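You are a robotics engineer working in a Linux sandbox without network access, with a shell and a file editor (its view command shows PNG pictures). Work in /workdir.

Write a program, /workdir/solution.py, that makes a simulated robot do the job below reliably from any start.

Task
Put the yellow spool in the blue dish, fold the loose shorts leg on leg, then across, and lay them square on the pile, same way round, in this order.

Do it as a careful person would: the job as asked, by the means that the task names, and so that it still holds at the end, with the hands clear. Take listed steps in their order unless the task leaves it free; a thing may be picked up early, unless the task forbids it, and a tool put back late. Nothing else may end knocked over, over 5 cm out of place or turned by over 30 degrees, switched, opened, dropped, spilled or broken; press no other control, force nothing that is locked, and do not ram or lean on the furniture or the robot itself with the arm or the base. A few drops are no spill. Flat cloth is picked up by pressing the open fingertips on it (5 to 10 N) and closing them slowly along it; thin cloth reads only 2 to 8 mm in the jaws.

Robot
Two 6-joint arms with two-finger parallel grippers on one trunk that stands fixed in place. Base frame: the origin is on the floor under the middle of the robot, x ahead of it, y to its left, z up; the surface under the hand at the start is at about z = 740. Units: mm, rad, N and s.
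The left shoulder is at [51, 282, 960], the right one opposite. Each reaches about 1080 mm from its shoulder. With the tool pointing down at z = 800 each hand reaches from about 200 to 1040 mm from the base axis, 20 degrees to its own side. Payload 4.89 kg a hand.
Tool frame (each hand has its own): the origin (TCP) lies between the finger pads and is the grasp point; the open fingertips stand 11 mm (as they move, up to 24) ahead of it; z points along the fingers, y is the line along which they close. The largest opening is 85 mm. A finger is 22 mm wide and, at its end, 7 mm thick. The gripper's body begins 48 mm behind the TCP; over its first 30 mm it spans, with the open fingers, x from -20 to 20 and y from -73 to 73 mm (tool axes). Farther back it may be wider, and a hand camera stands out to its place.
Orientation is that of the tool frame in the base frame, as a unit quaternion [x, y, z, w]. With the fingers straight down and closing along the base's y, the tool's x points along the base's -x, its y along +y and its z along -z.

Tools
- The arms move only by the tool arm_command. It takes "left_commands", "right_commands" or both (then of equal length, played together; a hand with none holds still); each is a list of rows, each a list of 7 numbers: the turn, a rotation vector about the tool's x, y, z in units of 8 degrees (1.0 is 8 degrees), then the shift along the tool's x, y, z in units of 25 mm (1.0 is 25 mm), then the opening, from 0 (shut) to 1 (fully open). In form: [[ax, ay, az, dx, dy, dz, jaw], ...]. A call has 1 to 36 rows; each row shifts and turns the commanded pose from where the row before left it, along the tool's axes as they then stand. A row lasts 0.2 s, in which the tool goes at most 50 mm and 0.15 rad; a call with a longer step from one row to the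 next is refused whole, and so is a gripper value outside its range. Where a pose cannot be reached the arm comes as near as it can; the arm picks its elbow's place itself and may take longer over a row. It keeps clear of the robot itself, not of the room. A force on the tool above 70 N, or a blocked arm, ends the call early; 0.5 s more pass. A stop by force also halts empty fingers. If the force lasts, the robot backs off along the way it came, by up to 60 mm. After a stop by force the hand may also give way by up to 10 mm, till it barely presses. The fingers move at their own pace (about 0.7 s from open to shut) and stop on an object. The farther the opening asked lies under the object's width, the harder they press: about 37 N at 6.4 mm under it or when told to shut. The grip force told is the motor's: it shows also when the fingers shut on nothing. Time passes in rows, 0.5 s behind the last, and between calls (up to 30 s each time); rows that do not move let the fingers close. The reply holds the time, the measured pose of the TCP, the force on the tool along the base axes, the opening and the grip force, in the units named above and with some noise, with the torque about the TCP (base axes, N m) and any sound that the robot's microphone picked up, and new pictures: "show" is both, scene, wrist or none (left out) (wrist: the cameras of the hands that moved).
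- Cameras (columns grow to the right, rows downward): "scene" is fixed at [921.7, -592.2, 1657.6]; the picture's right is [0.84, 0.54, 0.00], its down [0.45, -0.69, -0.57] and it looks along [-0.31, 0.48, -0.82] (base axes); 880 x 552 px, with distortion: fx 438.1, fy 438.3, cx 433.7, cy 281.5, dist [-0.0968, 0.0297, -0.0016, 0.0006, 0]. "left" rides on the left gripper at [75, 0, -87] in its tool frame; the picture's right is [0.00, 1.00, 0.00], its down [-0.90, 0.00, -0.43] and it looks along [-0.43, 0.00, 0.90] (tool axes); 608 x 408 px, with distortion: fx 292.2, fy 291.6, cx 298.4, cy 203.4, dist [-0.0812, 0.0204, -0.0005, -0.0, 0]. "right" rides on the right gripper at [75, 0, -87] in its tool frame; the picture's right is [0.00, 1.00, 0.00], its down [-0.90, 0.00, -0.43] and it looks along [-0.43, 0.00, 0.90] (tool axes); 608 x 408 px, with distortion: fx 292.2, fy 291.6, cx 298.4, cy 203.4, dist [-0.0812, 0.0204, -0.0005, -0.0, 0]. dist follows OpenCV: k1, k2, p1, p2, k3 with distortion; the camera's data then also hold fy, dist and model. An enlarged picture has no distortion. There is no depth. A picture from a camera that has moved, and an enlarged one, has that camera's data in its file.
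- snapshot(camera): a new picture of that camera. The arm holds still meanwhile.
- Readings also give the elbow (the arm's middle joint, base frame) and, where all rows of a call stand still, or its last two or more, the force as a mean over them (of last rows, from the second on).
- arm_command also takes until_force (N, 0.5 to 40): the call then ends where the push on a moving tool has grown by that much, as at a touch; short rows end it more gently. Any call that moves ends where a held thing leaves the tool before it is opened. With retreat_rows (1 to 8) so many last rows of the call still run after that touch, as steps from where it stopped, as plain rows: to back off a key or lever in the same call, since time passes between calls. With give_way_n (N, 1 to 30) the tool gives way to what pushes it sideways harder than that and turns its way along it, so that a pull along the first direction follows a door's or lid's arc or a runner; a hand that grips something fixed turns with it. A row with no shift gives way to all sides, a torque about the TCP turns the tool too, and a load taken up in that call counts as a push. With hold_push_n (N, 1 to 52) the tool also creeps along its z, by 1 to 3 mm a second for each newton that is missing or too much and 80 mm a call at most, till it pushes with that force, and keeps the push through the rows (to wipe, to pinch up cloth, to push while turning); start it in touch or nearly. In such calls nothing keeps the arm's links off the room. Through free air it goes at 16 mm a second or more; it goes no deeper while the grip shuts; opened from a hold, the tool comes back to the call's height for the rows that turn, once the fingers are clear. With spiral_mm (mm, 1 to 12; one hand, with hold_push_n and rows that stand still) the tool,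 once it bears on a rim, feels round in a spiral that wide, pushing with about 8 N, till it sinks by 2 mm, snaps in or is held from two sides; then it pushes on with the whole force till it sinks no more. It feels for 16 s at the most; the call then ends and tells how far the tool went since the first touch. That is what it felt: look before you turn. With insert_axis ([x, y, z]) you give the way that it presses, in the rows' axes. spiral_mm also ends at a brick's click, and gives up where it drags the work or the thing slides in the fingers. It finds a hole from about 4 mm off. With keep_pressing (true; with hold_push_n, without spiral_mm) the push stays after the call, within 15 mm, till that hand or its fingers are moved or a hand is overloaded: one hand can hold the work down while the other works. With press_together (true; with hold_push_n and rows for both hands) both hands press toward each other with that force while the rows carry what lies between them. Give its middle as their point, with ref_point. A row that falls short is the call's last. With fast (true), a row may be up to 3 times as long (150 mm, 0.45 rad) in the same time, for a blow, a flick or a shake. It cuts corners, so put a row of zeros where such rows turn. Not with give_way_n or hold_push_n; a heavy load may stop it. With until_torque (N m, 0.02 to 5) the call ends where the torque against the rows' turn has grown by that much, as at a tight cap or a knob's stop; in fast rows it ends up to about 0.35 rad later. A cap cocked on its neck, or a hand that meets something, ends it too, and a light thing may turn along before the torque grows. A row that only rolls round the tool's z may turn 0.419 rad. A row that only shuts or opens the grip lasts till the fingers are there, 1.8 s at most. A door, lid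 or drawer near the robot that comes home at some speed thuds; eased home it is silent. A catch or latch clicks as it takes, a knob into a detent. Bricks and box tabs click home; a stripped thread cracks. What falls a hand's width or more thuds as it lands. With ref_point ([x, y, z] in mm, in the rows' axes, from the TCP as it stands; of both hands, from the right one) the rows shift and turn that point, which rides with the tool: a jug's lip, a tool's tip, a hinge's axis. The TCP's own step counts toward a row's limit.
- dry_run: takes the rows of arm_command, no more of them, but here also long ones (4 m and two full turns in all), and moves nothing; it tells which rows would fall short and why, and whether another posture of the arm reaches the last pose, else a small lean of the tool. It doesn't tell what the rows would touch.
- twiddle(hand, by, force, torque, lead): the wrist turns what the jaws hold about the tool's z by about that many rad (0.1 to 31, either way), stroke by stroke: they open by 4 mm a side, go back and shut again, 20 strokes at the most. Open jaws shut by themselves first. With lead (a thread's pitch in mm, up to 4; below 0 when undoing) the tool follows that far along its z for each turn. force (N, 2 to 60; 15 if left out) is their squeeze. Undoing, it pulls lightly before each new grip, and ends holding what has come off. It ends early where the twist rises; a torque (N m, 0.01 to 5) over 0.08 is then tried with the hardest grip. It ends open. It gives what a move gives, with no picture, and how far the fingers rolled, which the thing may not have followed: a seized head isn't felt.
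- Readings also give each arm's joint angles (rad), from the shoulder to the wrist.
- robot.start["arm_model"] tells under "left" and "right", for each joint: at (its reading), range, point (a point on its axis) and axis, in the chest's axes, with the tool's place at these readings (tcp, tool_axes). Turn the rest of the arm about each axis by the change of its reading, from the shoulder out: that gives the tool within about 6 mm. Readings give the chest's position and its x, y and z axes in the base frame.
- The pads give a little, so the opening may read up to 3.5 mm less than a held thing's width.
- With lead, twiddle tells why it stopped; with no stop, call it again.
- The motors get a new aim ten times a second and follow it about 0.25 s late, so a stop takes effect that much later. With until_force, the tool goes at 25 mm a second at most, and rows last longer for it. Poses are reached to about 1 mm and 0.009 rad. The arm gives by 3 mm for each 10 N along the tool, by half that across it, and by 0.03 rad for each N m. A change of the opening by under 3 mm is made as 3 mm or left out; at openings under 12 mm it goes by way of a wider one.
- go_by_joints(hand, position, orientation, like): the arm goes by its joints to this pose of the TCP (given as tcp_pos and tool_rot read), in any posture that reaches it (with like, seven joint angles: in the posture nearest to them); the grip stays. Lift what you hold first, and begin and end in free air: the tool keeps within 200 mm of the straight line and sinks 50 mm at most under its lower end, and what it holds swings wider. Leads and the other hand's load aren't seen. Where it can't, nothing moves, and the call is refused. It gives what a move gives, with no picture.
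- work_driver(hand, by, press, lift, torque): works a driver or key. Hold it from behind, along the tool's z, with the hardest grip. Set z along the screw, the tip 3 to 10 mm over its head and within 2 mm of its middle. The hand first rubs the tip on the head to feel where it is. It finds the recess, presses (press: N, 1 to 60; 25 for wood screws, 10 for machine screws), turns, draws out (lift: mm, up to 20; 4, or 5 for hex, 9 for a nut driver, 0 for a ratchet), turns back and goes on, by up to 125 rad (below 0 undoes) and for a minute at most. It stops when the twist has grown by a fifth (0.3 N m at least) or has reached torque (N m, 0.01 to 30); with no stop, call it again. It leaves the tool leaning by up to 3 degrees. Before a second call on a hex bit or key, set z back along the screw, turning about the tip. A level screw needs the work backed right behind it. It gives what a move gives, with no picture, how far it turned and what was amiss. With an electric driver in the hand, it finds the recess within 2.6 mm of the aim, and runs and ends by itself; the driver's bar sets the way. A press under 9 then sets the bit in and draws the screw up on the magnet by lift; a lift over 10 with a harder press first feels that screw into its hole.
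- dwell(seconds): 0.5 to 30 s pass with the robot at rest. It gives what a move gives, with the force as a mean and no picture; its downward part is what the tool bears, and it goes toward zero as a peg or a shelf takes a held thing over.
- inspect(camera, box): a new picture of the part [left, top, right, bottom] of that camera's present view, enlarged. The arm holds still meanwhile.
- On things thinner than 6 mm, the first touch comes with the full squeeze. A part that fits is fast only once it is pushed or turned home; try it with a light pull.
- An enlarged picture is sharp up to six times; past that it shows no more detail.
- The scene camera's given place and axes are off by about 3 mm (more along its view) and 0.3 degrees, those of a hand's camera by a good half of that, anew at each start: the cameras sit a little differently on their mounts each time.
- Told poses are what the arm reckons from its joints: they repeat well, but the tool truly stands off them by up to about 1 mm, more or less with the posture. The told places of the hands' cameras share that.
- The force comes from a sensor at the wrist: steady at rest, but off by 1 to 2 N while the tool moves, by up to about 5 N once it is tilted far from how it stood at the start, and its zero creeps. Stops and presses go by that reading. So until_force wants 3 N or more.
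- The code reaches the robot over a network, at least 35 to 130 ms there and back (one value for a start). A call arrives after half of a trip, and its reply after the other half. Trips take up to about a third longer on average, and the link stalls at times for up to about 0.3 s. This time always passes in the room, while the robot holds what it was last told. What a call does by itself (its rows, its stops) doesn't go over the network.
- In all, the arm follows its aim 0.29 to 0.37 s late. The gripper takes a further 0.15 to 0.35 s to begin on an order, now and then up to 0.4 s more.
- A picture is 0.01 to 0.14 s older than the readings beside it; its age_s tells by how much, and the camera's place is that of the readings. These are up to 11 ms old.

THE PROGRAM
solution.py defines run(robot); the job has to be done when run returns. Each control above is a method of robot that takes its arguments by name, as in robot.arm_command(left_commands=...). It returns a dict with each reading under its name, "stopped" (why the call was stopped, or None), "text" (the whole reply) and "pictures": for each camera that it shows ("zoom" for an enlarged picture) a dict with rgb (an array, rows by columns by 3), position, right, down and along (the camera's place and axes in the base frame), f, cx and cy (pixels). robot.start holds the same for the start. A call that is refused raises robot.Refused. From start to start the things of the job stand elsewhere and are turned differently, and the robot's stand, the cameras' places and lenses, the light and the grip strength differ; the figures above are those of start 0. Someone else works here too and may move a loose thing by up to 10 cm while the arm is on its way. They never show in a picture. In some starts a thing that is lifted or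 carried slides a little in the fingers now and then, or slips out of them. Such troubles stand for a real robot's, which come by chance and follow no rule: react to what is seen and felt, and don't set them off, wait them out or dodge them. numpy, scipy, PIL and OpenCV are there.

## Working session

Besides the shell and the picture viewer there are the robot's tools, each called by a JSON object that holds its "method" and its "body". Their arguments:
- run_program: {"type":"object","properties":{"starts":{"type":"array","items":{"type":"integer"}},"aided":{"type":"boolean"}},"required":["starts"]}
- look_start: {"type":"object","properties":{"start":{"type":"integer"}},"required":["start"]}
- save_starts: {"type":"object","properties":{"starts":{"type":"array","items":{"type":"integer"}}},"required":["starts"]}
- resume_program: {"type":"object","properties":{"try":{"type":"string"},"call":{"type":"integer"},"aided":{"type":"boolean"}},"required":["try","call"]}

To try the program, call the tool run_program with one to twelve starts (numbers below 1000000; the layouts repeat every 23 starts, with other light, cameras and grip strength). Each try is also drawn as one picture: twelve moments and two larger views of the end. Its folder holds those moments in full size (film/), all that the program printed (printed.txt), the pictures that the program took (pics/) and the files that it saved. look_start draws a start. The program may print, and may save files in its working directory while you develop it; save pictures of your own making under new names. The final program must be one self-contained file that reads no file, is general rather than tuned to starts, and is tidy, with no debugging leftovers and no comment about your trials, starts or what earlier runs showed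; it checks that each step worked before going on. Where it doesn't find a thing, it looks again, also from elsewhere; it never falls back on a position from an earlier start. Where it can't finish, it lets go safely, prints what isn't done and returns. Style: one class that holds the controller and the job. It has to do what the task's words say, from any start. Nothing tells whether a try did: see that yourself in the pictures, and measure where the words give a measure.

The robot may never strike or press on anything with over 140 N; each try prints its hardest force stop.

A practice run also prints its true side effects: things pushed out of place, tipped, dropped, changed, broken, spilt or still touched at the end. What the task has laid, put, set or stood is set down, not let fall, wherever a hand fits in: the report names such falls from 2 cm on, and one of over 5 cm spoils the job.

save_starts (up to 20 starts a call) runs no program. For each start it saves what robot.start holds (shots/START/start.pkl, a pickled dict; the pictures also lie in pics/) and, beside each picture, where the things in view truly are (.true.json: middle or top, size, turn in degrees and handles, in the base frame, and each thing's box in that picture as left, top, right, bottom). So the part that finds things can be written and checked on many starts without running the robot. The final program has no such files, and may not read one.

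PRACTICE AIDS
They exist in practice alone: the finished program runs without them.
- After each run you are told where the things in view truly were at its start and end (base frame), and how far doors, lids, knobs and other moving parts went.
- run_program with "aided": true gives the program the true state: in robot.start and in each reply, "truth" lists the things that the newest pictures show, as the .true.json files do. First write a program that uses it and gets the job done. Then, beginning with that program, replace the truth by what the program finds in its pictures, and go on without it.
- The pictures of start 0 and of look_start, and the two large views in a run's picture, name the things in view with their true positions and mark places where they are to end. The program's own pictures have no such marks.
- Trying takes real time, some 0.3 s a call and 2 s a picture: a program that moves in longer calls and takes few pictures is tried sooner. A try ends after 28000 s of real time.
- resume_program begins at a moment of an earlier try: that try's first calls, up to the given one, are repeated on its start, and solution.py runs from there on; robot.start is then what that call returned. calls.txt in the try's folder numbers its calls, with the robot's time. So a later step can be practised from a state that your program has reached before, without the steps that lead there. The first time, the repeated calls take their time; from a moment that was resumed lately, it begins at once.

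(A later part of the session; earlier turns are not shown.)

{"method": "run_program", "body": {"starts": [301,324,347,293,316,339,287,310,298,286,290,299], "aided": true}}

```text
start 301: the program ran to its end; ended at 472 s after 216 calls; force stops 0; side effects: none; picture: runs/036_start301/film.png
truly, at the start (base frame, mm): yellow spool middle [468.0, -125.0, 758.0], turned -155.0 degrees; fold dish top [535.0, -300.0, 744.0], turned 5.0 degrees; loose pinstripe shorts middle [568.0, 206.0, 776.0], its own corners (two of the hem, then the upper outer ends) [[520.0, 222.0, 741.0], [515.0, 104.0, 741.0], [624.0, 83.0, 744.0], [659.0, 229.0, 742.0]], the middle of its top edge [582.0, 129.0, 741.0], 18% lying open; blue dish middle [535.0, -300.0, 751.0], turned 5.0 degrees
truly, at the end (base frame, mm): yellow spool middle [533.0, -301.0, 762.0], turned -175.0 degrees; fold dish top [535.0, -300.0, 744.0], turned 5.0 degrees; loose pinstripe shorts middle [626.0, -679.0, 784.0], its own corners (two of the hem, then the upper outer ends) [[652.0, -789.0, 774.0], [640.0, -832.0, 779.0], [774.0, -765.0, 784.0], [734.0, -770.0, 773.0]], the middle of its top edge [805.0, -631.0, 797.0], 29% lying open
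The spool is in the dish, and the shorts lie folded on the pile.

start 324: the program ran to its end; ended at 386 s after 178 calls; force stops 0; side effects: none; picture: runs/036_start324/film.png
truly, at the start (base frame, mm): yellow spool middle [468.0, -124.0, 758.0], turned -155.0 degrees; fold dish top [535.0, -300.0, 744.0], turned 5.0 degrees; loose pinstripe shorts middle [568.0, 206.0, 776.0], its own corners (two of the hem, then the upper outer ends) [[520.0, 223.0, 741.0], [515.0, 104.0, 741.0], [624.0, 83.0, 744.0], [659.0, 229.0, 742.0]], the middle of its top edge [582.0, 129.0, 741.0], 18% lying open; blue dish middle [535.0, -300.0, 751.0], turned 5.0 degrees
truly, at the end (base frame, mm): yellow spool middle [537.0, -299.0, 762.0], turned 5.0 degrees; fold dish top [535.0, -300.0, 744.0], turned 5.0 degrees; loose pinstripe shorts middle [633.0, -680.0, 782.0], its own corners (two of the hem, then the upper outer ends) [[645.0, -825.0, 775.0], [660.0, -828.0, 782.0], [768.0, -762.0, 783.0], [754.0, -778.0, 778.0]], the middle of its top edge [819.0, -636.0, 797.0], 29% lying open
The pinch was cut short: stopped in row 7 (left hand): the held thing left the tool; the commanded pose is now the measured one
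The spool is in the dish, and the shorts lie folded on the pile.

start 347: the program ran to its end; ended at 473 s after 211 calls; force stops 1, the hardest at 70 N; side effects: suit shorts is still touched; picture: runs/036_start347/film.png
truly, at the start (base frame, mm): yellow spool middle [468.0, -125.0, 758.0], turned -155.0 degrees; fold dish top [535.0, -300.0, 744.0], turned 5.0 degrees; loose pinstripe shorts middle [568.0, 206.0, 776.0], its own corners (two of the hem, then the upper outer ends) [[520.0, 222.0, 741.0], [515.0, 104.0, 741.0], [624.0, 83.0, 744.0], [659.0, 229.0, 742.0]], the middle of its top edge [582.0, 129.0, 741.0], 18% lying open; blue dish middle [535.0, -300.0, 751.0], turned 5.0 degrees
truly, at the end (base frame, mm): yellow spool middle [533.0, -303.0, 762.0], turned -176.0 degrees; fold dish top [535.0, -300.0, 744.0], turned 5.0 degrees; loose pinstripe shorts middle [507.0, 387.0, 777.0], its own corners (two of the hem, then the upper outer ends) [[470.0, 486.0, 744.0], [449.0, 452.0, 770.0], [399.0, 403.0, 742.0], [378.0, 349.0, 768.0]], the middle of its top edge [436.0, 276.0, 834.0], 18% lying open
The pinch was cut short: stopped in row 8 (left hand): the force on the tool passed its limit at 70 N (the readings are from after the stop); the commanded pose is now the measured one
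The pinch was cut short: stopped in row 8 (left hand): the held thing left the tool; the commanded pose is now the measured one
crash TimeoutError()

start 293: the program ran to its end; ended at 490 s after 193 calls; force stops 0; side effects: suit shorts is still touched; picture: runs/036_start293/film.png
truly, at the start (base frame, mm): yellow spool middle [706.0, -243.0, 758.0], turned -6.0 degrees; fold dish top [731.0, -117.0, 744.0], turned 172.0 degrees; loose pinstripe shorts middle [653.0, 250.0, 776.0], its own corners (two of the hem, then the upper outer ends) [[602.0, 250.0, 741.0], [634.0, 137.0, 741.0], [745.0, 151.0, 744.0], [732.0, 301.0, 742.0]], the middle of its top edge [690.0, 181.0, 741.0], 17% lying open; blue dish middle [731.0, -117.0, 751.0], turned 172.0 degrees
truly, at the end (base frame, mm): yellow spool middle [732.0, -121.0, 762.0], turned -5.0 degrees; fold dish top [729.0, -121.0, 744.0], turned 175.0 degrees; loose pinstripe shorts middle [912.0, 91.0, 820.0], its own corners (two of the hem, then the upper outer ends) [[617.0, 208.0, 749.0], [990.0, -64.0, 988.0], [959.0, 22.0, 741.0], [858.0, 175.0, 742.0]], the middle of its top edge [954.0, 186.0, 743.0], 32% lying open; blue dish middle [729.0, -121.0, 751.0], turned 175.0 degrees
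crash TimeoutError()

start 316: the program ran to its end; ended at 292 s after 133 calls; force stops 0; side effects: none; picture: runs/036_start316/film.png
truly, at the start (base frame, mm): yellow spool middle [706.0, -243.0, 758.0], turned -6.0 degrees; fold dish top [731.0, -117.0, 744.0], turned 172.0 degrees; loose pinstripe shorts middle [653.0, 250.0, 776.0], its own corners (two of the hem, then the upper outer ends) [[602.0, 250.0, 741.0], [634.0, 137.0, 741.0], [745.0, 151.0, 744.0], [732.0, 301.0, 742.0]], the middle of its top edge [690.0, 181.0, 741.0], 17% lying open; blue dish middle [731.0, -117.0, 751.0], turned 172.0 degrees
truly, at the end (base frame, mm): yellow spool middle [735.0, -119.0, 762.0], turned -7.0 degrees; fold dish top [731.0, -118.0, 744.0], turned 172.0 degrees; loose pinstripe shorts middle [772.0, -539.0, 786.0], its own corners (two of the hem, then the upper outer ends) [[787.0, -638.0, 774.0], [829.0, -688.0, 776.0], [901.0, -611.0, 775.0], [886.0, -630.0, 782.0]], the middle of its top edge [941.0, -456.0, 800.0], 27% lying open
The spool is in the dish, and the shorts lie folded on the pile.

start 339: the program ran to its end; ended at 270 s after 122 calls; force stops 0; side effects: none; picture: runs/036_start339/film.png
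truly, at the start (base frame, mm): yellow spool middle [706.0, -243.0, 758.0], turned -6.0 degrees; fold dish top [731.0, -117.0, 744.0], turned 172.0 degrees; loose pinstripe shorts middle [653.0, 250.0, 776.0], its own corners (two of the hem, then the upper outer ends) [[602.0, 250.0, 741.0], [634.0, 137.0, 741.0], [745.0, 151.0, 744.0], [732.0, 301.0, 742.0]], the middle of its top edge [690.0, 181.0, 741.0], 17% lying open; blue dish middle [731.0, -117.0, 751.0], turned 172.0 degrees
truly, at the end (base frame, mm): yellow spool middle [729.0, -121.0, 762.0], turned 175.0 degrees; fold dish top [730.0, -121.0, 744.0], turned 174.0 degrees; loose pinstripe shorts middle [779.0, -546.0, 785.0], its own corners (two of the hem, then the upper outer ends) [[818.0, -636.0, 774.0], [802.0, -694.0, 779.0], [920.0, -622.0, 774.0], [882.0, -643.0, 782.0]], the middle of its top edge [951.0, -477.0, 796.0], 29% lying open
The spool is in the dish, and the shorts lie folded on the pile.

start 287: the program ran to its end; ended at 322 s after 148 calls; force stops 0; side effects: none; picture: runs/036_start287/film.png
truly, at the start (base frame, mm): yellow spool middle [357.0, -120.0, 758.0], turned -51.0 degrees; fold dish top [748.0, -370.0, 744.0], turned -90.0 degrees; loose pinstripe shorts middle [553.0, 280.0, 776.0], its own corners (two of the hem, then the upper outer ends) [[502.0, 290.0, 741.0], [512.0, 172.0, 741.0], [623.0, 164.0, 744.0], [640.0, 314.0, 742.0]], the middle of its top edge [575.0, 205.0, 741.0], 17% lying open; blue dish middle [748.0, -370.0, 751.0], turned -90.0 degrees; folded pinstripe shorts middle [620.0, -649.0, 764.0], turned -108.0 degrees; folded pinstripe shorts middle [609.0, -644.0, 748.0], turned -111.0 degrees
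truly, at the end (base frame, mm): yellow spool middle [745.0, -368.0, 762.0], turned 90.0 degrees; fold dish top [748.0, -370.0, 744.0], turned -90.0 degrees; loose pinstripe shorts middle [610.0, -636.0, 783.0], its own corners (two of the hem, then the upper outer ends) [[583.0, -779.0, 773.0], [602.0, -793.0, 779.0], [751.0, -720.0, 776.0], [726.0, -726.0, 798.0]], the middle of its top edge [783.0, -559.0, 789.0], 29% lying open; folded pinstripe shorts middle [620.0, -649.0, 764.0], turned -108.0 degrees; folded pinstripe shorts middle [609.0, -644.0, 748.0], turned -111.0 degrees
The spool is in the dish, and the shorts lie folded on the pile.

start 310: the program ran to its end; ended at 532 s after 209 calls; force stops 0; side effects: none; picture: runs/036_start310/film.png
truly, at the start (base frame, mm): yellow spool middle [357.0, -120.0, 758.0], turned -51.0 degrees; fold dish top [748.0, -370.0, 744.0], turned -90.0 degrees; loose pinstripe shorts middle [553.0, 280.0, 776.0], its own corners (two of the hem, then the upper outer ends) [[502.0, 290.0, 741.0], [512.0, 172.0, 741.0], [623.0, 164.0, 744.0], [640.0, 314.0, 742.0]], the middle of its top edge [575.0, 205.0, 741.0], 17% lying open; blue dish middle [748.0, -370.0, 751.0], turned -90.0 degrees
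truly, at the end (base frame, mm): yellow spool middle [751.0, -376.0, 762.0], turned -90.0 degrees; fold dish top [748.0, -370.0, 744.0], turned -90.0 degrees; loose pinstripe shorts middle [492.0, 146.0, 770.0], its own corners (two of the hem, then the upper outer ends) [[467.0, 222.0, 741.0], [572.0, 132.0, 741.0], [570.0, 172.0, 768.0], [520.0, 83.0, 777.0]], the middle of its top edge [544.0, 93.0, 783.0], 20% lying open; folded pinstripe shorts middle [620.0, -649.0, 764.0], turned -108.0 degrees; folded pinstripe shorts middle [609.0, -644.0, 748.0], turned -111.0 degrees
crash TimeoutError()

start 298: the program ran to its end; ended at 430 s after 188 calls; force stops 0; side effects: none; picture: runs/036_start298/film.png
truly, at the start (base frame, mm): yellow spool middle [634.0, -106.0, 758.0], turned -79.0 degrees; fold dish top [848.0, -420.0, 744.0], turned -90.0 degrees; loose pinstripe shorts middle [691.0, 202.0, 776.0], its own corners (two of the hem, then the upper outer ends) [[642.0, 219.0, 741.0], [636.0, 101.0, 741.0], [745.0, 78.0, 744.0], [781.0, 224.0, 742.0]], the middle of its top edge [703.0, 125.0, 741.0], 17% lying open
truly, at the end (base frame, mm): yellow spool middle [848.0, -417.0, 762.0], turned 90.0 degrees; fold dish top [848.0, -420.0, 744.0], turned -90.0 degrees; loose pinstripe shorts middle [690.0, -654.0, 783.0], its own corners (two of the hem, then the upper outer ends) [[731.0, -789.0, 774.0], [756.0, -794.0, 779.0], [851.0, -684.0, 776.0], [830.0, -711.0, 782.0]], the middle of its top edge [838.0, -544.0, 805.0], 29% lying open
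The spool is in the dish, and the shorts lie folded on the pile.

start 286: the program ran to its end; ended at 307 s after 139 calls; force stops 0; side effects: none; picture: runs/036_start286/film.png
truly, at the start (base frame, mm): yellow spool middle [592.0, -184.0, 758.0], turned -114.0 degrees; fold dish top [748.0, -570.0, 744.0], turned -90.0 degrees; loose pinstripe shorts middle [543.0, 2.0, 776.0], its own corners (two of the hem, then the upper outer ends) [[492.0, -2.0, 741.0], [533.0, -113.0, 741.0], [642.0, -91.0, 744.0], [618.0, 58.0, 742.0]], the middle of its top edge [585.0, -64.0, 741.0], 17% lying open; blue dish middle [748.0, -570.0, 751.0], turned -90.0 degrees
truly, at the end (base frame, mm): yellow spool middle [748.0, -574.0, 762.0], turned -90.0 degrees; fold dish top [748.0, -570.0, 744.0], turned -90.0 degrees; loose pinstripe shorts middle [471.0, -729.0, 783.0], its own corners (two of the hem, then the upper outer ends) [[559.0, -855.0, 774.0], [562.0, -835.0, 810.0], [634.0, -737.0, 778.0], [604.0, -751.0, 795.0]], the middle of its top edge [587.0, -582.0, 803.0], 28% lying open; folded pinstripe shorts middle [491.0, -746.0, 764.0], turned -78.0 degrees
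The spool is in the dish, and the shorts lie folded on the pile.

start 290: the program ran to its end; ended at 413 s after 175 calls; force stops 0; side effects: none; picture: runs/036_start290/film.png
truly, at the start (base frame, mm): yellow spool middle [507.0, -127.0, 758.0], turned 155.0 degrees; fold dish top [848.0, -370.0, 744.0], turned -90.0 degrees; loose pinstripe shorts middle [613.0, 288.0, 776.0], its own corners (two of the hem, then the upper outer ends) [[563.0, 296.0, 741.0], [577.0, 179.0, 741.0], [688.0, 175.0, 744.0], [699.0, 325.0, 742.0]], the middle of its top edge [639.0, 214.0, 741.0], 17% lying open; blue dish middle [848.0, -370.0, 751.0], turned -90.0 degrees; folded pinstripe shorts middle [643.0, -618.0, 764.0], turned -95.0 degrees; folded pinstripe shorts middle [623.0, -623.0, 748.0], turned -98.0 degrees
truly, at the end (base frame, mm): yellow spool middle [853.0, -374.0, 762.0], turned -90.0 degrees; fold dish top [848.0, -370.0, 744.0], turned -90.0 degrees; loose pinstripe shorts middle [623.0, -608.0, 783.0], its own corners (two of the hem, then the upper outer ends) [[663.0, -747.0, 790.0], [675.0, -749.0, 798.0], [760.0, -691.0, 779.0], [748.0, -679.0, 792.0]], the middle of its top edge [793.0, -520.0, 798.0], 28% lying open; folded pinstripe shorts middle [643.0, -618.0, 764.0], turned -95.0 degrees; folded pinstripe shorts middle [623.0, -623.0, 748.0], turned -98.0 degrees
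The spool is in the dish, and the shorts lie folded on the pile.

start 299: the program ran to its end; ended at 284 s after 128 calls; force stops 0; side effects: none; picture: runs/036_start299/film.png
truly, at the start (base frame, mm): yellow spool middle [540.0, -40.0, 758.0], turned -140.0 degrees; fold dish top [848.0, -370.0, 744.0], turned -90.0 degrees; loose pinstripe shorts middle [645.0, 306.0, 776.0], its own corners (two of the hem, then the upper outer ends) [[594.0, 303.0, 741.0], [634.0, 191.0, 741.0], [743.0, 212.0, 744.0], [721.0, 361.0, 742.0]], the middle of its top edge [686.0, 239.0, 741.0], 17% lying open; blue dish middle [848.0, -370.0, 751.0], turned -90.0 degrees
truly, at the end (base frame, mm): yellow spool middle [849.0, -373.0, 762.0], turned -90.0 degrees; fold dish top [848.0, -370.0, 744.0], turned -90.0 degrees; loose pinstripe shorts middle [570.0, -597.0, 783.0], its own corners (two of the hem, then the upper outer ends) [[657.0, -716.0, 781.0], [657.0, -732.0, 802.0], [718.0, -651.0, 777.0], [715.0, -645.0, 796.0]], the middle of its top edge [710.0, -462.0, 791.0], 29% lying open; folded pinstripe shorts middle [587.0, -610.0, 764.0], turned -84.0 degrees; folded pinstripe shorts middle [571.0, -621.0, 748.0], turned -86.0 degrees
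The spool is in the dish, and the shorts lie folded on the pile.
```

```bash
cd /workdir; sed -n 940,1400p job.py
```

```text
            options += [(cost + swing / 30, poses) for cost, poses in itertools.islice(self.pairs(*choices), 6)]
        for _, poses in sorted(options, key=lambda option: option[0]):
            if self.far_corner_lay(poses):
                self.pinch(poses)
                self.lay_by_far_corners()
                return True
        return False

    def lay_by_waist(self, cloth, ends):
        """Lifts the shorts by the waist's corners, if they lie on the robot's side of it, and lays them out for folding."""
        along = unit(ends[1] - ends[0])
        if along[1] < 0.3:
            return False
        inside, spots = distance_to(~cloth), {}
        for h, end in zip(HANDS, ends[::-1]):
            wish = end - SIDE[h] * 20 * along + 14 * left_of(along)
            near = GRID[(inside >= 13) & (np.abs(GRID - wish).max(2) < 70)]
            spots[h] = near[np.linalg.norm(near - wish, axis=1).argmin()]
        footprint = placed(covering(SPREAD), (15, 0), 180)
        plans = self.lay_plans(290, 540, footprint, lambda ends, angle: ((ends[:, 1] - 100) / 150) ** 2
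                               + ((angle - 0.05 * (ends[:, 1] - 100)) / 4) ** 2 + (np.maximum(ends[:, 0] - 800, 0) / 70) ** 2)
        for end, angle in plans[:4]:
            for _, poses in itertools.islice(self.grip_pairs(spots, heading(along), 1.0), 5):
                if self.feasible(sum(self.lay_legs(poses, end, angle, 280, 540, 470), []), poses):
                    self.pinch(poses)
                    self.lay(end, angle, 275, 540, 470, 345)
                    line = unit(self.pos("left") - self.pos("right"))
                    self.move({"rows": 3, **{h: (self.pos(h) + SIDE[h] * 18 * line, None, 46 / FULL_GAP) for h in HANDS}}, {"rows": 3})
                    self.move({"step": 25, **self.raised(HANDS, 75)})
                    return True
        return False

    def tug_waist(self, ends, bends):
        """Draws the waist along by its sharper corner, which rolls out what is tucked under at the other."""
        free = int(bends[1] - bends[0] > (10 if self.tugs else -10))
        tip, way = ends[free], unit(ends[free] - ends[1 - free])
        path = tip + np.outer(np.arange(0, 160, 10), way)
        length = 10 * np.argmin(np.r_[self.on_table(path, 45) & (sample(self.room, path) > 65), False]) - 10
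        if length < 70:
            return False
        h = max(HANDS, key=lambda h: SIDE[h] * (way[1] + tip[1] / 400))
        self.note("tug", h, np.round(tip), round(heading(way)), length, np.round(bends))  #DEV
        self.travel({OTHER[h]: self.rest_pose(OTHER[h])})
        self.pinch_corner(h, [(tip, unit(left_of(unit(ends[1] - ends[0])) - way))])
        self.tugs += 1
        self.move({"step": 25, h: self.reach_for(h, self.pos(h) + at(length * way, 0), yaw_of(self.aim[h][1]))}, {"rows": 2})
        self.release([h])
        return True

    def put_down(self):
        """Lays down whatever cloth is still held, in the free part of the table, and opens the hands."""
        self.aim = {h: self.measured(h) for h in HANDS}
        holders = [h for h in HANDS if self.holds(h)]
        if holders and all(self.pos(h)[2] < TABLE_TOP + 120 for h in holders):
            self.release(holders)
            holders = []
        for h in HANDS:
            if h not in holders[:1]:
                self.move({h: (None, None, 0.6)}, {h: self.reach_for(h, at(self.pos(h), max(self.pos(h)[2], TABLE_TOP + 160)), yaw_of(self.aim[h][1])) or ()})
        self.travel({h: self.rest_pose(h) for h in HANDS if h not in holders[:1]})
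        for h in holders[:1]:
            self.carry_to_free_place(h)

    def carry_to_free_place(self, h):
        spots = self.spots()
        ring = np.array([230 * direction(angle) for angle in range(0, 360, 30)])
        cost = self.clutter(spots[:, None] + ring) + (np.linalg.norm(spots - (self.table[0, 0] + 280, 120), axis=1) / 100) ** 2
        self.shorts_at = spots[cost.argmin()]
        above = self.pos(h)[:2] + 0.15 * (self.shorts_at - self.pos(h)[:2])
        self.move(*({h: self.reach_for(h, at(place, TABLE_TOP + height))} for place, height in ((above, 600), (self.shorts_at, 600), (self.shorts_at, 50))))
        self.release([h])

    def spread_once(self, view, cloth):
        """One move toward flat shorts."""
        edges = self.edges(view, cloth)
        origin, angle, misfit = self.fit(SPREAD, bridged(cloth, 90))
        waists = [edge["ends"] for edge in edges if edge["kind"] == "waist"]
        hems = [edge["ends"][0 if edge["hem_first"] else 1] for edge in edges if edge["kind"] == "seam"]
        self.note("edges", [(e["kind"], round(e["score"], 2), np.round(e["ends"]).tolist()) for e in edges])  #DEV
        fresh, self.stage, self.lays = self.stage != LAID_BY_WAIST, LOOSE, self.lays + 1
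        tucked = self.tucked_waist(view, cloth)
        if tucked and self.tugs < 2 and self.lays < 6 and self.tug_waist(*tucked):
            return
        self.tugs = 0
        if waists and fresh and self.lays < 7 and self.lay_by_waist(cloth, waists[0]):
            self.stage = LAID_BY_WAIST
            return
        if misfit < 90:
            hems = placed(OUTER_SEAM[-1] * [(1, 1), (1, -1)], origin, angle)
        elif hems:
            rim = outline(cloth)
            hems = [hems[0], rim[np.linalg.norm(rim - hems[0], axis=1).argmax()]]
        if len(hems) < 2 or self.lays > 5 or not self.lay_by_hems(cloth, hems):
            self.shake_out(cloth)

    # ---------------------------------------------------------------- folding

    @staticmethod
    def width_at(cloth, origin, angle, s, band=2.0):
        """The outermost places of the cloth on a band across the garment at this distance from its origin."""
        along, across = local(GRID[cloth], origin, angle).T
        across = across[np.abs(along - s) < band]
        if not len(across):
            raise RuntimeError("the shorts have moved")
        return placed([(s, across.min()), (s, across.max())], origin, angle)

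    def fold(self, spots, closing, openings, drop, footprint, bias, angles):
        """Lifts the shorts at two spots on a fold's line, so that both sides hang, and lays them down doubled.
        Returns False, with nothing touched, where the arms can't."""
        span, run = dist(*spots.values()), -drop - 40
        grips = [poses for _, poses in itertools.islice(self.grip_pairs(spots, closing), 4)]
        for lean, (end, angle), poses in itertools.product((32, 20, 10, 0), self.lay_plans(span, run, footprint, bias, angles), grips):
            lift, down = self.lay_legs(poses, end, angle, span, run, drop, lean)
            if self.feasible(lift + down + self.withdrawal(down[-1]), poses):
                self.note("fold", end, angle, lean, {h: (np.round(p), round(yaw_of(r)), round(math.degrees(math.acos(min(1, -r[2, 2]))))) for h, (p, r) in poses.items()})  #DEV
                self.pinch(poses, openings, TWO_LEGS)
                lift, down = self.lay_legs(self.aim, end, angle, span, run, drop, lean)
                self.move(*lift)
                self.snap("hung", "scene")  #DEV
                self.expect_cloth(HANDS)
                self.move(*down)
                self.release(HANDS, max(map(self.gap, HANDS)) + 18)
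                self.shorts_at = placed(footprint.mean(0), end, angle)
                return True
        return False

    @staticmethod
    def bridge(cloth, origin, angle, widest):
        """The place nearest to the hems where the gap between the legs is no wider than this, the gap's width there,
        and how much of the legs lies beyond."""
        lines = placed(np.dstack(np.meshgrid(np.arange(230, 520, 4.0), np.arange(-110, 110, 1.0), indexing="ij")), origin, angle)
        bare = ~sample(cloth, lines)
        rows = np.argmax(np.r_[bare[:, :30].all(1) | bare[:, -30:].all(1), True])
        middle, found = 110, None
        for i in range(max(rows - 7, 1)):
            if found and bare[i].sum() > widest:
                break
            middle = int(np.where(bare[i])[0].mean()) if bare[i].any() else middle
            found = lines[i, middle], bare[i].sum(), 4.0 * (rows - i)
        return found

    def fold_leg_on_leg(self, cloth, origin, angle):
        """Draws the legs together till one hand can take both near the hems, and folds from there to the waist's middle."""
        for _ in range(3):
            self.note("bridge", self.bridge(cloth, origin, angle, 44), self.bridge(cloth, origin, angle, 58))  #DEV
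            grips = self.grips("right", self.bridge(cloth, origin, angle, 58)[0], angle + 90)
            if self.bridge(cloth, origin, angle, 44)[2] < 50 or not grips:
                break
            self.gather({"right": grips[0][1]}, FULL_GAP, 15)
            self.release(["right"])
            cloth = self.look_at_shorts(560)[1]
            if cloth is None:
                raise RuntimeError("the shorts are not in sight")
        waist = self.width_at(cloth, origin, angle, 0, 25).mean(0) + 25 * direction(angle)
        hems, slit, _ = self.bridge(cloth, origin, angle, 44)
        footprint = (covering(HALVED) * (-1, 1) + (dist(waist, hems) / 2 + 25, -15))[:, ::-1]
        return self.fold({"left": waist, "right": hems}, angle + 90, (46, min(FULL_GAP, slit + 70)), 265, footprint,
                         lambda ends, angle: (np.linalg.norm(ends - (580, 140), axis=1) / 120) ** 2 + ((angle + 72) / 15) ** 2, range(-90, -44, 5))

    def fold_across(self, cloth, origin, angle):
        across, ends = left_of(direction(angle)), self.width_at(cloth, origin, angle, CROSS_FOLD)
        return self.fold({"left": ends[0] + 28 * across, "right": ends[1] - 36 * across}, angle, (70, FULL_GAP), 290, covering(FOLDED) + (0, 125),
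                         lambda ends, angle: (np.linalg.norm(ends - (520, 0), axis=1) / 120) ** 2 + (angle / 15) ** 2, range(-30, 31, 5))

    # ---------------------------------------------------------------- the pile

    def look_at_pile(self):
        """The picture of the pile."""
        self.travel({"left": self.rest_pose("left"), "right": self.pile_view})
        self.state.update(self.robot.dwell(seconds=1.0))
        pics = [self.picture("right")]
        self.keep("pile", pics)  #DEV
        return pics

    def pile_in(self, view):
        """The silhouette of the pile with all that lies on it."""
        parts = [part for part in blobs(self.cloth_in(view), 15000) if (part & self.pile).any()]
        if not parts:
            raise RuntimeError("the pile is not in sight")
        return ndimage.binary_fill_holes(max(parts, key=lambda part: (part & self.pile).sum()))

    def measure_pile(self):
        self.pile_view = self.view_pose("right", GRID[self.pile].mean(0), 560)
        pics = self.look_at_pile()
        pile = self.pile_in(self.chart(pics, PILE_HEIGHT))
        found = self.lies_like(FOLDED, pile, 25)
        if found:
            self.pile, self.target, self.bare_pile = pile, found, self.chart(pics, PILE_HEIGHT + 12)
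            self.mark_obstacles()
        elif self.target is None:
            raise RuntimeError("the pile's edges are not clear")

    def shorts_on_pile(self):
        """The top view and the shorts' silhouette, told from the pile by the stripes that have changed since that lay bare."""
        view = self.chart(self.look_at_pile(), PILE_HEIGHT + 12)
        whole, bare = self.pile_in(view), self.pile_in(self.bare_pile)
        inner, across = morph(whole & bare, cv2.MORPH_ERODE, 6), direction(self.target[1] + 90)
        change = blur(lightness(view) - lightness(self.bare_pile), 1.5)
        change = np.abs(sum(share * slope for share, slope in zip(across, np.gradient(change))))
        self.dbg = change / np.median(change[inner])  #DEV
        covered = morph(inner & (change > 0.65 * np.median(change[inner])), cv2.MORPH_CLOSE, 2)
        covered = morph(sum(blobs(covered, 80), whole & ~morph(bare, cv2.MORPH_DILATE, 4)), cv2.MORPH_CLOSE, 8)
        nearest = tuple(ndimage.distance_transform_edt(~inner, return_distances=False, return_indices=True))
        covered |= whole & ~inner & morph(covered, cv2.MORPH_DILATE, 4)[nearest]
        parts = blobs(morph(ndimage.binary_fill_holes(covered), cv2.MORPH_OPEN, 10), 20000)
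        if not parts:
            raise RuntimeError("the shorts are not on the pile")
        return view, bridged(parts[0], 40) & whole

    def pile_leg(self, tips, yaws, tilts):
        """The cost and poses that put the fingertips at these places, or None. They keep as near as the arms allow to
        the wished tilts: leaning to the pile's right, swung about the vertical, and tipped back over the cloth."""
        right, choices = self.target[1] - 90, []
        changes = sorted(itertools.product(range(-40, 57, 8), (0, -14, 14, -28, 28, -42)), key=lambda change: math.hypot(*change))
        for h in HANDS:
            (lean, swing, back), found = tilts[h], []
            for more, tipped in changes:
                rot = turn(at(direction(right), 0), back + tipped) @ turn(UP, swing) @ tool(right + yaws[h], lean + more, right)
                balls = self.posture(h, tips[h] - 20 * rot[:, 2], rot, 0.991)
                if balls is not None:
                    found.append(((more ** 2 + tipped ** 2) / 256, (tips[h] - 20 * rot[:, 2], rot), [balls]))
                if len(found) == 45:
                    break
            choices.append(found)
        return next(self.pairs(*choices), None)

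    def pile_legs(self, ends, yaws, leans, backs, shift):
        """The legs that lay the hanging bundle down, far edge first, and bring the fingertips to these places on the pile,
        shifted; or None. As far as the left arm's reach asks for it, the line along which the cloth lands is slanted."""
        slant, legs = 0, []
        for run, clearance in [(run, 0) for run in (-8, 14, 32, 55, 82, 115, 155, 195, 233)] + [(233, 45)]:
            line, least, best = (ends["left"][0] + run, ends["left"][1] * max(0, 1 - run / 55)), math.inf, None
            for angle in range(slant, MOST_SLANT + 1 if legs else 1, 3):
                cost, tips, tilts = (angle / (14 + run / 20)) ** 2, {}, {}
                if cost > least:
                    break
                for h, most in zip(HANDS, (28, 15)):
                    hang = max((line - ends[h]) @ direction(angle), 0.0)
                    free = min(1.0, hang / 120)
                    tips[h] = at(placed(ends[h] + shift + hang * direction(angle), *self.target), TABLE_TOP + PILE_HEIGHT + 17 * (1 - free) + hang + clearance)
                    tilts[h] = leans[h] + min(angle, most) * free, angle * free, backs[h] * (1 - free)
                found = self.pile_leg(tips, yaws, tilts)
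                if found and cost + found[0] < least:
                    least, best = cost + found[0], (angle, found[1])
            if best is None:
                return None
            slant = best[0]
            legs.insert(0, {"step": 30, **best[1]})
            self.slants = ([] if run < 0 else self.slants) + [slant]  #DEV
        return legs

    def pile_plan(self, spots, angle, ends, shift):
        """The grips at these spots of a bundle that lies at this angle, the legs that carry it and those that lay it; or None."""
        ahead, right = at(direction(self.target[1]), 0), at(direction(self.target[1] - 90), 0)
        for yaws in ({"left": 0, "right": 0}, {"left": 0, "right": 180}):
            tips = {h: at(placed(ends[h] + shift, *self.target), TABLE_TOP + PILE_HEIGHT + 17) for h in HANDS}
            landing = self.pile_leg(tips, yaws, {"left": (20, 0, 20), "right": (-12, 0, 20)})
            if landing is None:
                continue
            leans = {h: np.clip(math.degrees(math.asin(rot[:, 2] @ right)), -26, 32) for h, (_, rot) in landing[1].items()}
            backs = {h: min(heading((-rot[2, 2], rot[:, 2] @ ahead)), 20) for h, (_, rot) in landing[1].items()}
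            grips = {h: self.pose_on_cloth(spots[h], angle - 90 + yaws[h], leans[h], angle - 90, 8) for h in HANDS}
            lift = [{"step": 40, **{h: (p + at(run * direction(angle), rise), rot) for h, (p, rot) in grips.items()}} for run, rise in ((60, 115), (130, 315))]
            legs = self.pile_legs(ends, yaws, leans, backs, shift)
            if legs and self.feasible(lift + legs, grips):
                self.chosen = np.round(shift), self.slants, yaws["right"], [(round(leans[h]), round(backs[h])) for h in HANDS], [[round(math.degrees(math.acos(-leg[h][1][2, 2]))) for leg in legs] for h in HANDS]  #DEV
                return grips, lift + legs[:1] + [{"rows": 3}], legs[1:]
        return None

    def lay_on_pile(self, cloth, origin, angle):
        """Takes the bundle by both ends of its cross fold, lets it hang and lays it on the pile.
        Where the left hand can't quite reach its place, the right one draws the fold the rest of the way."""
        self.measure_pile()
        spots = {}
        for h, across in zip(HANDS, (-20, -240)):
            line = placed([(u, across) for u in np.arange(-60, 100, 1.0)], origin, angle)
            spots[h] = line[sample(cloth, line)][0] + 26 * direction(angle)
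        ends = {h: np.array([along, local(spots[h], origin, angle)[1] - 2]) for h, along in zip(HANDS, (31, 23))}
        for short in range(0, 101, 5):
            plan = self.pile_plan(spots, angle, ends, np.array([min(0.0, 15 - short / 2), short]))
            if plan:
                break
        else:
            return False
        grips, carry, down = plan
        self.note("pile plan", self.chosen, self.target, ends)  #DEV
        self.pinch(grips, 75)
        self.move(*carry)
        self.snap("carried", "scene")  #DEV
        self.expect_cloth(HANDS)
        self.stage = ON_PILE
        self.move(*down)
        (p, rot), leftward = self.aim["left"], direction(self.target[1] + 90)
        ways = [[{"left": (None, None, (self.gap("left") + 25) / FULL_GAP)}, {"step": 20, "left": (p - 40 * rot[:, 2] + at(ahead / 4 * direction(angle), 5),)},
                 {"left": (p - 40 * rot[:, 2] + at(150 * leftward + ahead * direction(angle), 70),)}, {"left": self.rest_pose("left")}] for ahead in (0, 40, 80)]
        self.move(*next((legs for legs in ways if self.feasible(legs)), ways[1]))
        self.move({"step": 8, "right": (self.pos("right") - at(short * leftward, 0),)})
        self.release(["right"], self.gap("right") + 25)
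        return True

    def overhangs(self, cloth):
        """How far the shorts stick out past the pile's four sides; below zero where they fall short."""
        own, pile = (local(GRID[mask], *self.target) for mask in (cloth, self.pile))
        return np.r_[pile.min(0) - own.min(0), own.max(0) - pile.max(0)]

    def hem_pull(self, cloth):
        """The pull that draws out the legs' outer corner, or None unless that falls well short of the pile's."""
        way = direction(self.target[1] - 63)
        own, pile = (points[points @ way > (points @ way).max() - 15].mean(0) for points in (GRID[cloth], GRID[self.pile]))
        self.note("hem", round((pile - own) @ way), np.round(local(own, *self.target)))  #DEV
        if (pile - own) @ way > 32:
            return own, self.target[1] - 80, 34 * direction(self.target[1] - 75), 0.0
        return None

    def pull_plan(self, origin, angle, over):
        """The handle, its heading, the shift and the turn that best even out these overhangs, or None if none helps.
        Pulled with some lever, the shorts move along the pull and turn by the lever over their mean radius squared."""
        middle = placed(FOLDED_MIDDLE, origin, angle)
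        wish = np.r_[placed((over[:2] - over[2:]) / 2, (0, 0), self.target[1]), 150 * math.radians(wrap(self.target[1] - angle))]
        least, best = np.linalg.norm(wish) - 3, None
        for handle, facing in HANDLES:
            handle = placed(handle, origin, angle) - 22 * direction(angle + facing)
            lever = left_of(handle - middle)
            for way in angle + facing + np.arange(-60, 61, 10):
                spin = lever @ direction(way) / 130 ** 2
                effect = np.r_[direction(way), 150 * spin]
                amount = np.clip(effect @ wish / (effect @ effect), 0, 45)
                if dist(amount * effect, wish) < least:
                    least = dist(amount * effect, wish)
                    best = handle, angle + facing, amount * (direction(way) + spin * lever), math.degrees(amount * spin)
        return best

    def pull_on_pile(self, cloth, handle, facing, shift, spin):
        """Takes a small pinch of the shorts just within their rim at this handle and draws them on."""
        line = handle + np.outer(np.arange(-70, 50.0), direction(facing))
        line = line[sample(morph(cloth, cv2.MORPH_ERODE, 18), line)]
        grips = self.grips("right", line[-1], facing + 90, None, PILE_HEIGHT + 4) if len(line) else []
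        self.note("pull", np.round(local(handle, *self.target)), round(facing - self.target[1]), np.round(placed(shift, (0, 0), -self.target[1])), round(spin), len(grips))  #DEV
        if grips:
            self.gather({"right": grips[0][1]}, 42, 14)
            with contextlib.suppress(RuntimeError):
                self.move({"step": 10, "right": (self.pos("right") + at(shift, 0), turn(UP, spin) @ self.aim["right"][1])}, {"rows": 2})
            self.release(["right"], self.gap("right") + 22)

    def square_on_pile(self):
        """Slides the shorts till their edges meet the pile's. Returns whether they then lie neatly on it."""
        for pulls_left in range(6, -1, -1):
            view, cloth = self.shorts_on_pile()
            origin, angle, misfit = self.fit(FOLDED, cloth, [self.target[1]])
            over, askew = self.overhangs(cloth), abs(wrap(angle - self.target[1]))
            pull = self.hem_pull(cloth) if pulls_left == 6 else None
            if pull is None and (over.max() > 10 or over.min() < -19 or askew > 5):
                pull = self.pull_plan(origin, angle, over)
            self.pile_note(view, cloth, origin, angle, misfit)  #DEV
            if not pulls_left or pull is None or misfit > 70:
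                break
            self.pull_on_pile(cloth, *pull)
        size = np.abs(over[:2] + over[2:]).max()
        return over.max() < 15 and over.min() > -24 and size < 24 and askew < 8 and misfit < 40 and self.smooth(view, cloth, self.target[1])

    def take_off_pile(self):
        """Pinches the shorts where they lie on the pile and lays them on the table again."""
        self.pile_view = self.view_pose("right", GRID[self.pile].mean(0), 560)
        view = self.chart(self.look_at_pile(), PILE_HEIGHT + 12)
        whole = self.pile_in(view)
        striped = blur(np.abs(self.stripes(view, whole)), 20) * morph(whole, cv2.MORPH_ERODE, 50)
        spot = GRID[np.unravel_index(striped.argmax(), striped.shape)]
        grips = self.grips("right", spot, self.target[1], 0.3, PILE_HEIGHT * sample(self.pile, spot) + 12)
        if not grips:
            raise RuntimeError("the shorts on the pile are out of reach")
        self.pinch({"right": grips[0][1]}, 70)
        self.stage, self.fresh_starts, self.lays = LOOSE, self.fresh_starts + 1, 0
        self.carry_to_free_place("right")
        self.measure_pile()

    # ---------------------------------------------------------------- the job

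    def lies_like(self, shape, cloth, slack, least=0.0):
        """The origin and angle of this outline if the silhouette keeps within the slack of it and is large enough, else None."""
        origin, angle, misfit = self.fit(shape, cloth)
        self.note("fit", len(shape), origin, angle, "misfit", misfit, "area", area_of(cloth)); self.fitted = placed(shape, origin, angle)  #DEV
        return (origin, angle) if misfit < slack and area_of(cloth) > least else None

    def smooth(self, view, cloth, angle):
        """Whether no flap lies on top with its stripes across this heading."""
        grain = (self.stripes(view, cloth) / (direction(angle) @ [1, 1j]) ** 2).real
        self.note("flaps", area_of(morph(cloth, cv2.MORPH_ERODE, 12) & (grain < -0.1)))  #DEV
        return area_of(morph(cloth, cv2.MORPH_ERODE, 12) & (grain < -0.1)) < 2000

    def advance(self):
        """Looks at the shorts and does the next step with them. Returns whether nothing more is to be done."""
        if self.stage == ON_PILE:
            self.neat = self.square_on_pile()
            if self.neat or self.fresh_starts == 2:
                return True
            self.take_off_pile()
            return False
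        view, cloth = self.look_at_shorts({FOLDED_ONCE: 520, FOLDED_TWICE: 480}.get(self.stage, 660))
        if cloth is None:
            self.take_off_pile()
            return False
        if self.stage == FOLDED_TWICE:
            place = self.lies_like(FOLDED, cloth, 36)
            if place and self.lay_on_pile(cloth, *place):
                return False
        if self.stage >= FOLDED_ONCE:
            place = self.lies_like(HALVED, cloth, 30)
            if place and self.smooth(view, cloth, place[1]) and self.fold_across(cloth, *place):
                self.stage = FOLDED_TWICE
                return False
        place = self.lies_like(SPREAD, bridged(cloth, 90), 80, 185000)
        if place and dist(*self.width_at(cloth, *place, 0, 25)) > WAIST - 45 and self.fold_leg_on_leg(cloth, *place):
            self.stage = FOLDED_ONCE
        else:
            self.spread_once(view, cloth)
        return False

    def persist(self, step, times):
        """Repeats a step, setting down what is held whenever it fails, till it reports success."""
        trouble = "no try came out right"
        for _ in range(times):
            try:
                if step():
                    return
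            except RuntimeError as error:
                trouble = error
                self.note("ERROR", error)  #DEV
                self.let_go()
        raise RuntimeError(trouble)

    def let_go(self):
        for _ in range(3):
            try:
                return self.put_down()
            except RuntimeError as error:
                print("Trouble in letting go:", error)

    def work(self):
        steps = [("putting the spool in the dish", self.see_to_spool, 3),
                 ("folding the shorts and laying them on the pile", self.advance, 50),
                 ("making sure that the spool is still in the dish", self.see_to_spool, 2)]
        for i, (_, step, times) in enumerate(steps):
            try:
                self.persist(step, times)
            except RuntimeError as error:
                print(f"Not done ({error}):", "; ".join(name for name, _, _ in steps[i:]))
                break
        else:
            print("The spool is in the dish, and the shorts lie folded on the pile." if self.neat else "Not done: the shorts are on the pile, but not neat.")
        self.let_go()


def run(robot):
    Job(robot).work()
```

```bash
cd /workdir; cat v/sum.py; python3 v/sum.py runs/036_start* | cut -c1-260
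```

```text
import sys,re
for d in sys.argv[1:]:
    out=[]; k=None; seen=set()
    for l in open(d+"/log.txt"):
        m=re.match(r"\[\s*\d+\s+([\d.]+)\] (.*)",l)
        if not m: continue
        t,r=float(m[1]),m[2]
        if r.startswith("kept") and r.endswith("look"): k=r.split()[1]; out.append(f"\n   {t:.0f} k{k}")
        elif r.startswith("fit"):
            n=r.split()[1]; mm=re.search(r"misfit ([\d.]+) area ([\d.]+)",r); out.append({"23":"S","18":"S","13":"H","9":"F"}[n]+f"{float(mm[1]):.0f}/{float(mm[2])/1000:.0f}")
        elif r.startswith("edges"): out.append("e["+",".join(x[0] for x in re.findall(r"'(seam|waist)'",r))+"]")
        elif r.startswith("trail"): out.append("trail")
        elif r.startswith("lay "): out.append("lay"+r.split("span")[1].split(".")[0].replace(" ",""))
        elif r.startswith("fold "): out.append("FOLD")
        elif r.startswith("bridge"): out.append("br"+str(re.findall(r"int64\((\d+)\), np.float64\((\d+)",r)).replace("'","").replace(" ",""))
        elif r.startswith(("thin","neat")): out.append(r)
        elif r.startswith("flaps"): out.append(r)
        elif r.startswith("pile plan"): out.append("PILE "+r[10:50])
        elif r.startswith("pull"): out.append("\n     "+r)
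        elif r.startswith("CRASH"): out.append("CRASH")
        elif r.startswith("on pile"): out.append("\n     "+re.sub(r"(\.\d)\d+",r"\1",r))
        elif r.startswith("ERROR"): out.append("!"+r[6:60])
        elif "70 N" in r: out.append("!70N")
    s=" ".join(out)
    print(d, s if "-l" in sys.argv[0] else re.sub(r"\n   (?! )","| ",s))
runs/036_start286 | 36 k4 S268/41 e[] trail trail lay590 | 112 k10 S130/146 e[s] lay590 | 140 k12 S155/176 e[w,s,s] lay274 | 166 k14 S68/197 br[(44,144),(58,108)] | 190 k16 br[(20,32),(20,32)] FOLD | 221 k19 H16/112 flaps 0.0 FOLD | 245 k22 F17/71 F6/72 PILE (
     on pile off [ 1. -1.] -0.3 misfit 15 over(near,right,far,left) [-4. -6.  4. -1.] area 69136.0 | true [[176, -272], [183, -253], [274, -172], [242, -179], [260, -10]] 810.0 flaps 0.0 neat True
runs/036_start287 | 36 k4 S283/39 e[] trail trail lay590 | 116 k10 S131/152 e[s] lay590 | 145 k12 S158/171 e[w] lay274 | 172 k14 S28/217 br[(44,92),(56,32)] | 192 k16 br[(0,32),(0,32)] FOLD | 218 k19 H9/113 flaps 0.0 FOLD | 241 k22 F22/71 F6/72 PILE (array([0.
     on pile off [ 2. -7.] -5.8 misfit 18 over(near,right,far,left) [ 5.  4. 16. -3.] area 72564.0 | true [[140, -288], [162, -295], [277, -201], [254, -212], [284, -43]] 812.0 
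     pull [233. -39.] 84 [-17.  15.] 5 16 
     on pile off [ 0. -7.] -1.0 misfit 19 over(near,right,far,left) [ 1.  3.  8. -4.] area 69188.0 | true [[140, -288], [162, -295], [281, -180], [260, -193], [262, -17]] 813.0 flaps 0.0 neat True
runs/036_start290 | 40 k4 S274/41 e[] trail trail !stopped in row 8 (right hand): the held thing left the | 94 k8 S234/56 e[] !the shorts are not in the hand | 123 k10 S236/56 e[] trail trail lay590 | 198 k16 S138/143 e[s] lay590 | 225 k18 S162/164 e[w] | 250 
     on pile off [-3. -8.] -3.9 misfit 16 over(near,right,far,left) [ 2. -4.  6. -3.] area 67380.0 | true [[161, -274], [173, -275], [253, -210], [240, -199], [270, -36]] 811.0 flaps 0.0 neat True
runs/036_start293 | 33 k2 S273/41 e[] trail trail !stopped in row 7 (right hand): the held thing left the | 83 k6 S226/62 e[] trail trail lay590 | 159 k12 S149/175 e[s,s,w] | 184 k14 S153/162 e[w,s,s,w] lay272 | 211 k16 S30/226 br[(42,128),(58,92)] | 233 k18 b
     on pile off [-1.  6.] 2.1 misfit 61 over(near,right,far,left) [ -4. -17.  -5.   9.] area 62948.0 | true [[181, -212], [177, -182], [204, -160], [251, -173], [250, 1]] 820.0 
     pull [ 151. -228.] -80 [  9. -33.] 0 16 
     on pile off [-0.  3.] 1.1 misfit 49 over(near,right,far,left) [ -6. -15.  -6.   9.] area 63464.0 | true [[189, -226], [176, -182], [204, -160], [249, -198], [252, -24]] 818.0 neat False F7/71 | 393 k34 S264/41 e[] trail !the shorts are not in the hand | 4
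runs/036_start298 | 39 k4 S274/40 e[] trail trail !stopped in row 4 (right hand): the held thing left the | 91 k8 S191/85 e[] trail trail lay590 | 176 k14 S142/149 e[s] lay590 | 204 k16 S154/174 e[w,s] lay282 | 231 k18 S28/215 br[(44,148),(58,116)] | 249 k20 b
     on pile off [-10.  17.] 5.2 misfit 15 over(near,right,far,left) [ 15. -25.  -4.  21.] area 71904.0 | true [[158, -259], [201, -242], [263, -144], [242, -160], [243, 11]] 812.0 
     pull [ 231. -117.] 5 [ 12. -31.] -7 11 
     on pile off [-6.  9.] -0.2 misfit 21 over(near,right,far,left) [  7. -26.  -4.   8.] area 70320.0 | true [[158, -259], [201, -242], [268, -157], [248, -180], [257, -19]] 811.0 
     pull [ 142. -268.] -85 [  6. -17.] 1 16 
     on pile off [-5.  5.] 0.6 misfit 22 over(near,right,far,left) [  4. -23.  -2.   4.] area 69520.0 | true [[155, -262], [191, -261], [271, -159], [253, -182], [257, -19]] 810.0 
     pull [ 145. -270.] -84 [ -0. -14.] -1 16 
     on pile off [-2. -3.] 0.9 misfit 13 over(near,right,far,left) [ 2. -4.  2. -3.] area 69016.0 | true [[159, -271], [184, -275], [275, -162], [255, -189], [256, -22]] 810.0 flaps 8.0 neat True
runs/036_start299 | 38 k4 S284/41 e[] trail trail lay590 | 118 k10 S147/184 e[w,s,s] lay291 | 145 k12 S23/229 br[(44,144),(58,112)] | 168 k14 br[(28,32),(28,32)] FOLD | 199 k17 H10/115 flaps 0.0 FOLD | 224 k20 F16/73 F6/71 PILE (array([0., 0.]), [0, 0, 0, 6, 9
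     on pile off [ 1. -2.] -0.3 misfit 10 over(near,right,far,left) [-3. -4.  3.  1.] area 69812.0 | true [[189, -263], [188, -279], [257, -205], [255, -199], [269, -16]] 805.0 flaps 0.0 neat True
runs/036_start301 | 36 k4 S275/40 e[] trail trail !stopped in row 6 (right hand): the held thing left the | 87 k8 S190/72 e[w] | 108 k10 S169/88 e[w,w] lay337 | 135 k12 S180/118 e[w,w] trail trail lay590 | 203 k18 S132/150 e[s] lay590 | 232 k20 S166/164 e[w] l
     on pile off [-30.  20.] 12.6 misfit 20 over(near,right,far,left) [ 35. -21. -26.  45.] area 69228.0 | true [[179, -216], [183, -241], [239, -95], [219, -126], [192, 42]] 806.0 
     pull [ 161. -254.] -80 [  9. -33.] 0 16 
     on pile off [-27.  11.] 11.2 misfit 19 over(near,right,far,left) [ 34. -17. -22.  37.] area 69200.0 | true [[177, -224], [185, -265], [246, -102], [227, -134], [194, 35]] 809.0 
     pull [ 213. -110.] 11 [ 33. -48.] -11 12 
     on pile off [-7. -0.] -0.3 misfit 25 over(near,right,far,left) [ 14. -17.   8.  -3.] area 71252.0 | true [[177, -225], [185, -269], [276, -153], [245, -166], [259, -21]] 816.0 
     pull [ 141. -277.] -85 [ 2. -7.] 0 16 
     on pile off [-5. -2.] 0.9 misfit 22 over(near,right,far,left) [ 10. -14.   8.  -3.] area 71548.0 | true [[177, -225], [181, -275], [278, -155], [245, -166], [257, -20]] 819.0 
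     pull [ 145. -277.] -84 [-2. -6.] -1 16 
     on pile off [-7. -2.] 0.6 misfit 25 over(near,right,far,left) [10. -9.  8. -3.] area 70128.0 | true [[177, -226], [182, -271], [280, -157], [245, -177], [257, -22]] 820.0 flaps 0.0 neat True
runs/036_start310 | 39 k4 S278/42 e[] trail trail !stopped in row 10 (right hand): the held thing left th | 88 k8 S235/62 e[] trail trail lay590 | 176 k14 S150/137 e[s] lay590 | 202 k16 S195/145 e[w] lay287 | 228 k18 S87/188 e[s,s,w] lay419 | 257 k20 S79/184 e
runs/036_start316 | 33 k2 S275/41 e[] trail trail lay590 | 108 k8 S147/135 e[s] lay590 | 135 k10 S159/167 e[w] lay285 | 161 k12 S18/226 br[(44,152),(58,116)] | 179 k14 br[(14,32),(14,32)] FOLD | 210 k17 H11/116 flaps 0.0 FOLD | 233 k20 F24/75 F6/72 PILE (array
     on pile off [-1.  1.] 0.4 misfit 31 over(near,right,far,left) [ -2. -11.  -5.  -0.] area 67416.0 | true [[153, -223], [206, -261], [258, -169], [248, -191], [259, -9]] 812.0 flaps 0.0 neat True
runs/036_start324 | 36 k4 S279/40 e[] trail trail lay590 | 113 k10 S164/174 e[s,w] lay270 | 139 k12 S83/173 e[s,s,w,s] lay590 | 168 k14 S156/175 e[s,w,s] lay252 | 192 k16 S65/191 br[(44,144),(58,120)] | 212 k18 br[(36,32),(36,32)] FOLD | 240 k21 H12/115 flaps 
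     on pile off [-22.   9.] 5.6 misfit 37 over(near,right,far,left) [ 27. -18. -21.  13.] area 68400.0 | true [[176, -233], [183, -233], [244, -140], [230, -166], [228, -6]] 808.0 
     pull [ 164. -246.] -80 [  9. -33.] 0 16 
     on pile off [-15.  -3.] 7.2 misfit 20 over(near,right,far,left) [ 22.  -4. -10.  -1.] area 68560.0 | true [[182, -266], [195, -262], [255, -145], [243, -173], [230, -12]] 808.0 
     pull [213. -28.] 7 [ 29. -17.] -7 6 
     on pile off [-5. -3.] 3.1 misfit 22 over(near,right,far,left) [14. -4. -2. -3.] area 70012.0 | true [[182, -266], [196, -263], [267, -161], [256, -183], [261, -31]] 809.0 
     pull [231. -36.] 3 [13. -7.] -3 6 
     on pile off [-1. -3.] 1.6 misfit 22 over(near,right,far,left) [ 8. -4.  4. -3.] area 70256.0 | true [[182, -266], [197, -263], [271, -160], [264, -180], [270, -24]] 809.0 flaps 0.0 neat True
runs/036_start339 | 30 k2 S273/42 e[] trail trail lay590 | 104 k8 S160/182 e[w,s,s] lay283 | 130 k10 S19/234 br[(42,152),(58,108)] | 154 k12 br[(20,32),(20,32)] FOLD | 186 k15 H19/118 flaps 0.0 FOLD | 211 k18 F23/75 F7/72 PILE (array([0., 0.]), [0, 0, 18, 39, 
     on pile off [ 2. -2.] -0.7 misfit 20 over(near,right,far,left) [-3. -5.  9. -4.] area 70296.0 | true [[179, -209], [178, -269], [275, -170], [243, -200], [269, -22]] 806.0 flaps 0.0 neat True
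runs/036_start347 | 35 k4 S272/41 e[] trail trail lay590 | 99 k10 S134/147 e[s] !70N lay590 | 126 k12 S157/175 e[w,s,s] lay272 | 151 k14 S51/227 br[(44,148),(57,116)] | 174 k16 br[(20,32),(20,32)] FOLD | 199 k19 H11/115 flaps 0.0 FOLD | 222 k22 F24/73 F5/73 PI
     on pile off [-32.  15.] 9.7 misfit 37 over(near,right,far,left) [ 38. -17. -38.  28.] area 67952.0 | true [[160, -200], [187, -205], [231, -119], [225, -151], [206, 29]] 814.0 
     pull [ 120. -251.] -80 [  9. -33.] 0 16 
     on pile off [-29.   7.] 12.2 misfit 29 over(near,right,far,left) [ 39. -14. -30.  24.] area 68228.0 | true [[163, -199], [191, -235], [236, -120], [233, -155], [198, 21]] 810.0 
     pull [ 211. -112.] 12 [ 41. -41.] -10 12 
     on pile off [-10.  -2.] 1.8 misfit 48 over(near,right,far,left) [ 21. -11.  -4.   0.] area 70340.0 | true [[163, -199], [194, -239], [261, -154], [257, -195], [246, -22]] 818.0 
     pull [ 231. -143.] 2 [13. -8.] -2 6 
     on pile off [-4. -3.] -1.3 misfit 49 over(near,right,far,left) [ 13. -12.   2.   0.] area 69528.0 | true [[164, -200], [196, -238], [271, -156], [265, -193], [257, -34]] 820.0 
     pull [ 141. -280.] -86 [ 8. -6.] 1 16 
     on pile off [-4. -4.] -1.7 misfit 44 over(near,right,far,left) [ 12. -10.  -3.   0.] area 69536.0 | true [[166, -201], [192, -234], [268, -160], [258, -203], [257, -35]] 819.0 
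     pull [ 141. -281.] -87 [11. -5.] 2 16 
     on pile off [ -2. -10.] 0.3 misfit 44 over(near,right,far,left) [12. -3. -3. -2.] area 67752.0 | true [[167, -201], [189, -236], [267, -163], [255, -208], [254, -42]] 819.0 
     pull [ 239. -154.] 0 [ 7. -2.] 0 6 
     on pile off [ -2. -10.] 0.5 misfit 47 over(near,right,far,left) [11. -3. -2. -3.] area 66916.0 | true [[167, -201], [190, -236], [267, -161], [263, -199], [258, -46]] 819.0 neat False F6/73 | 428 k42 S303/41 e[] trail CRASH
```

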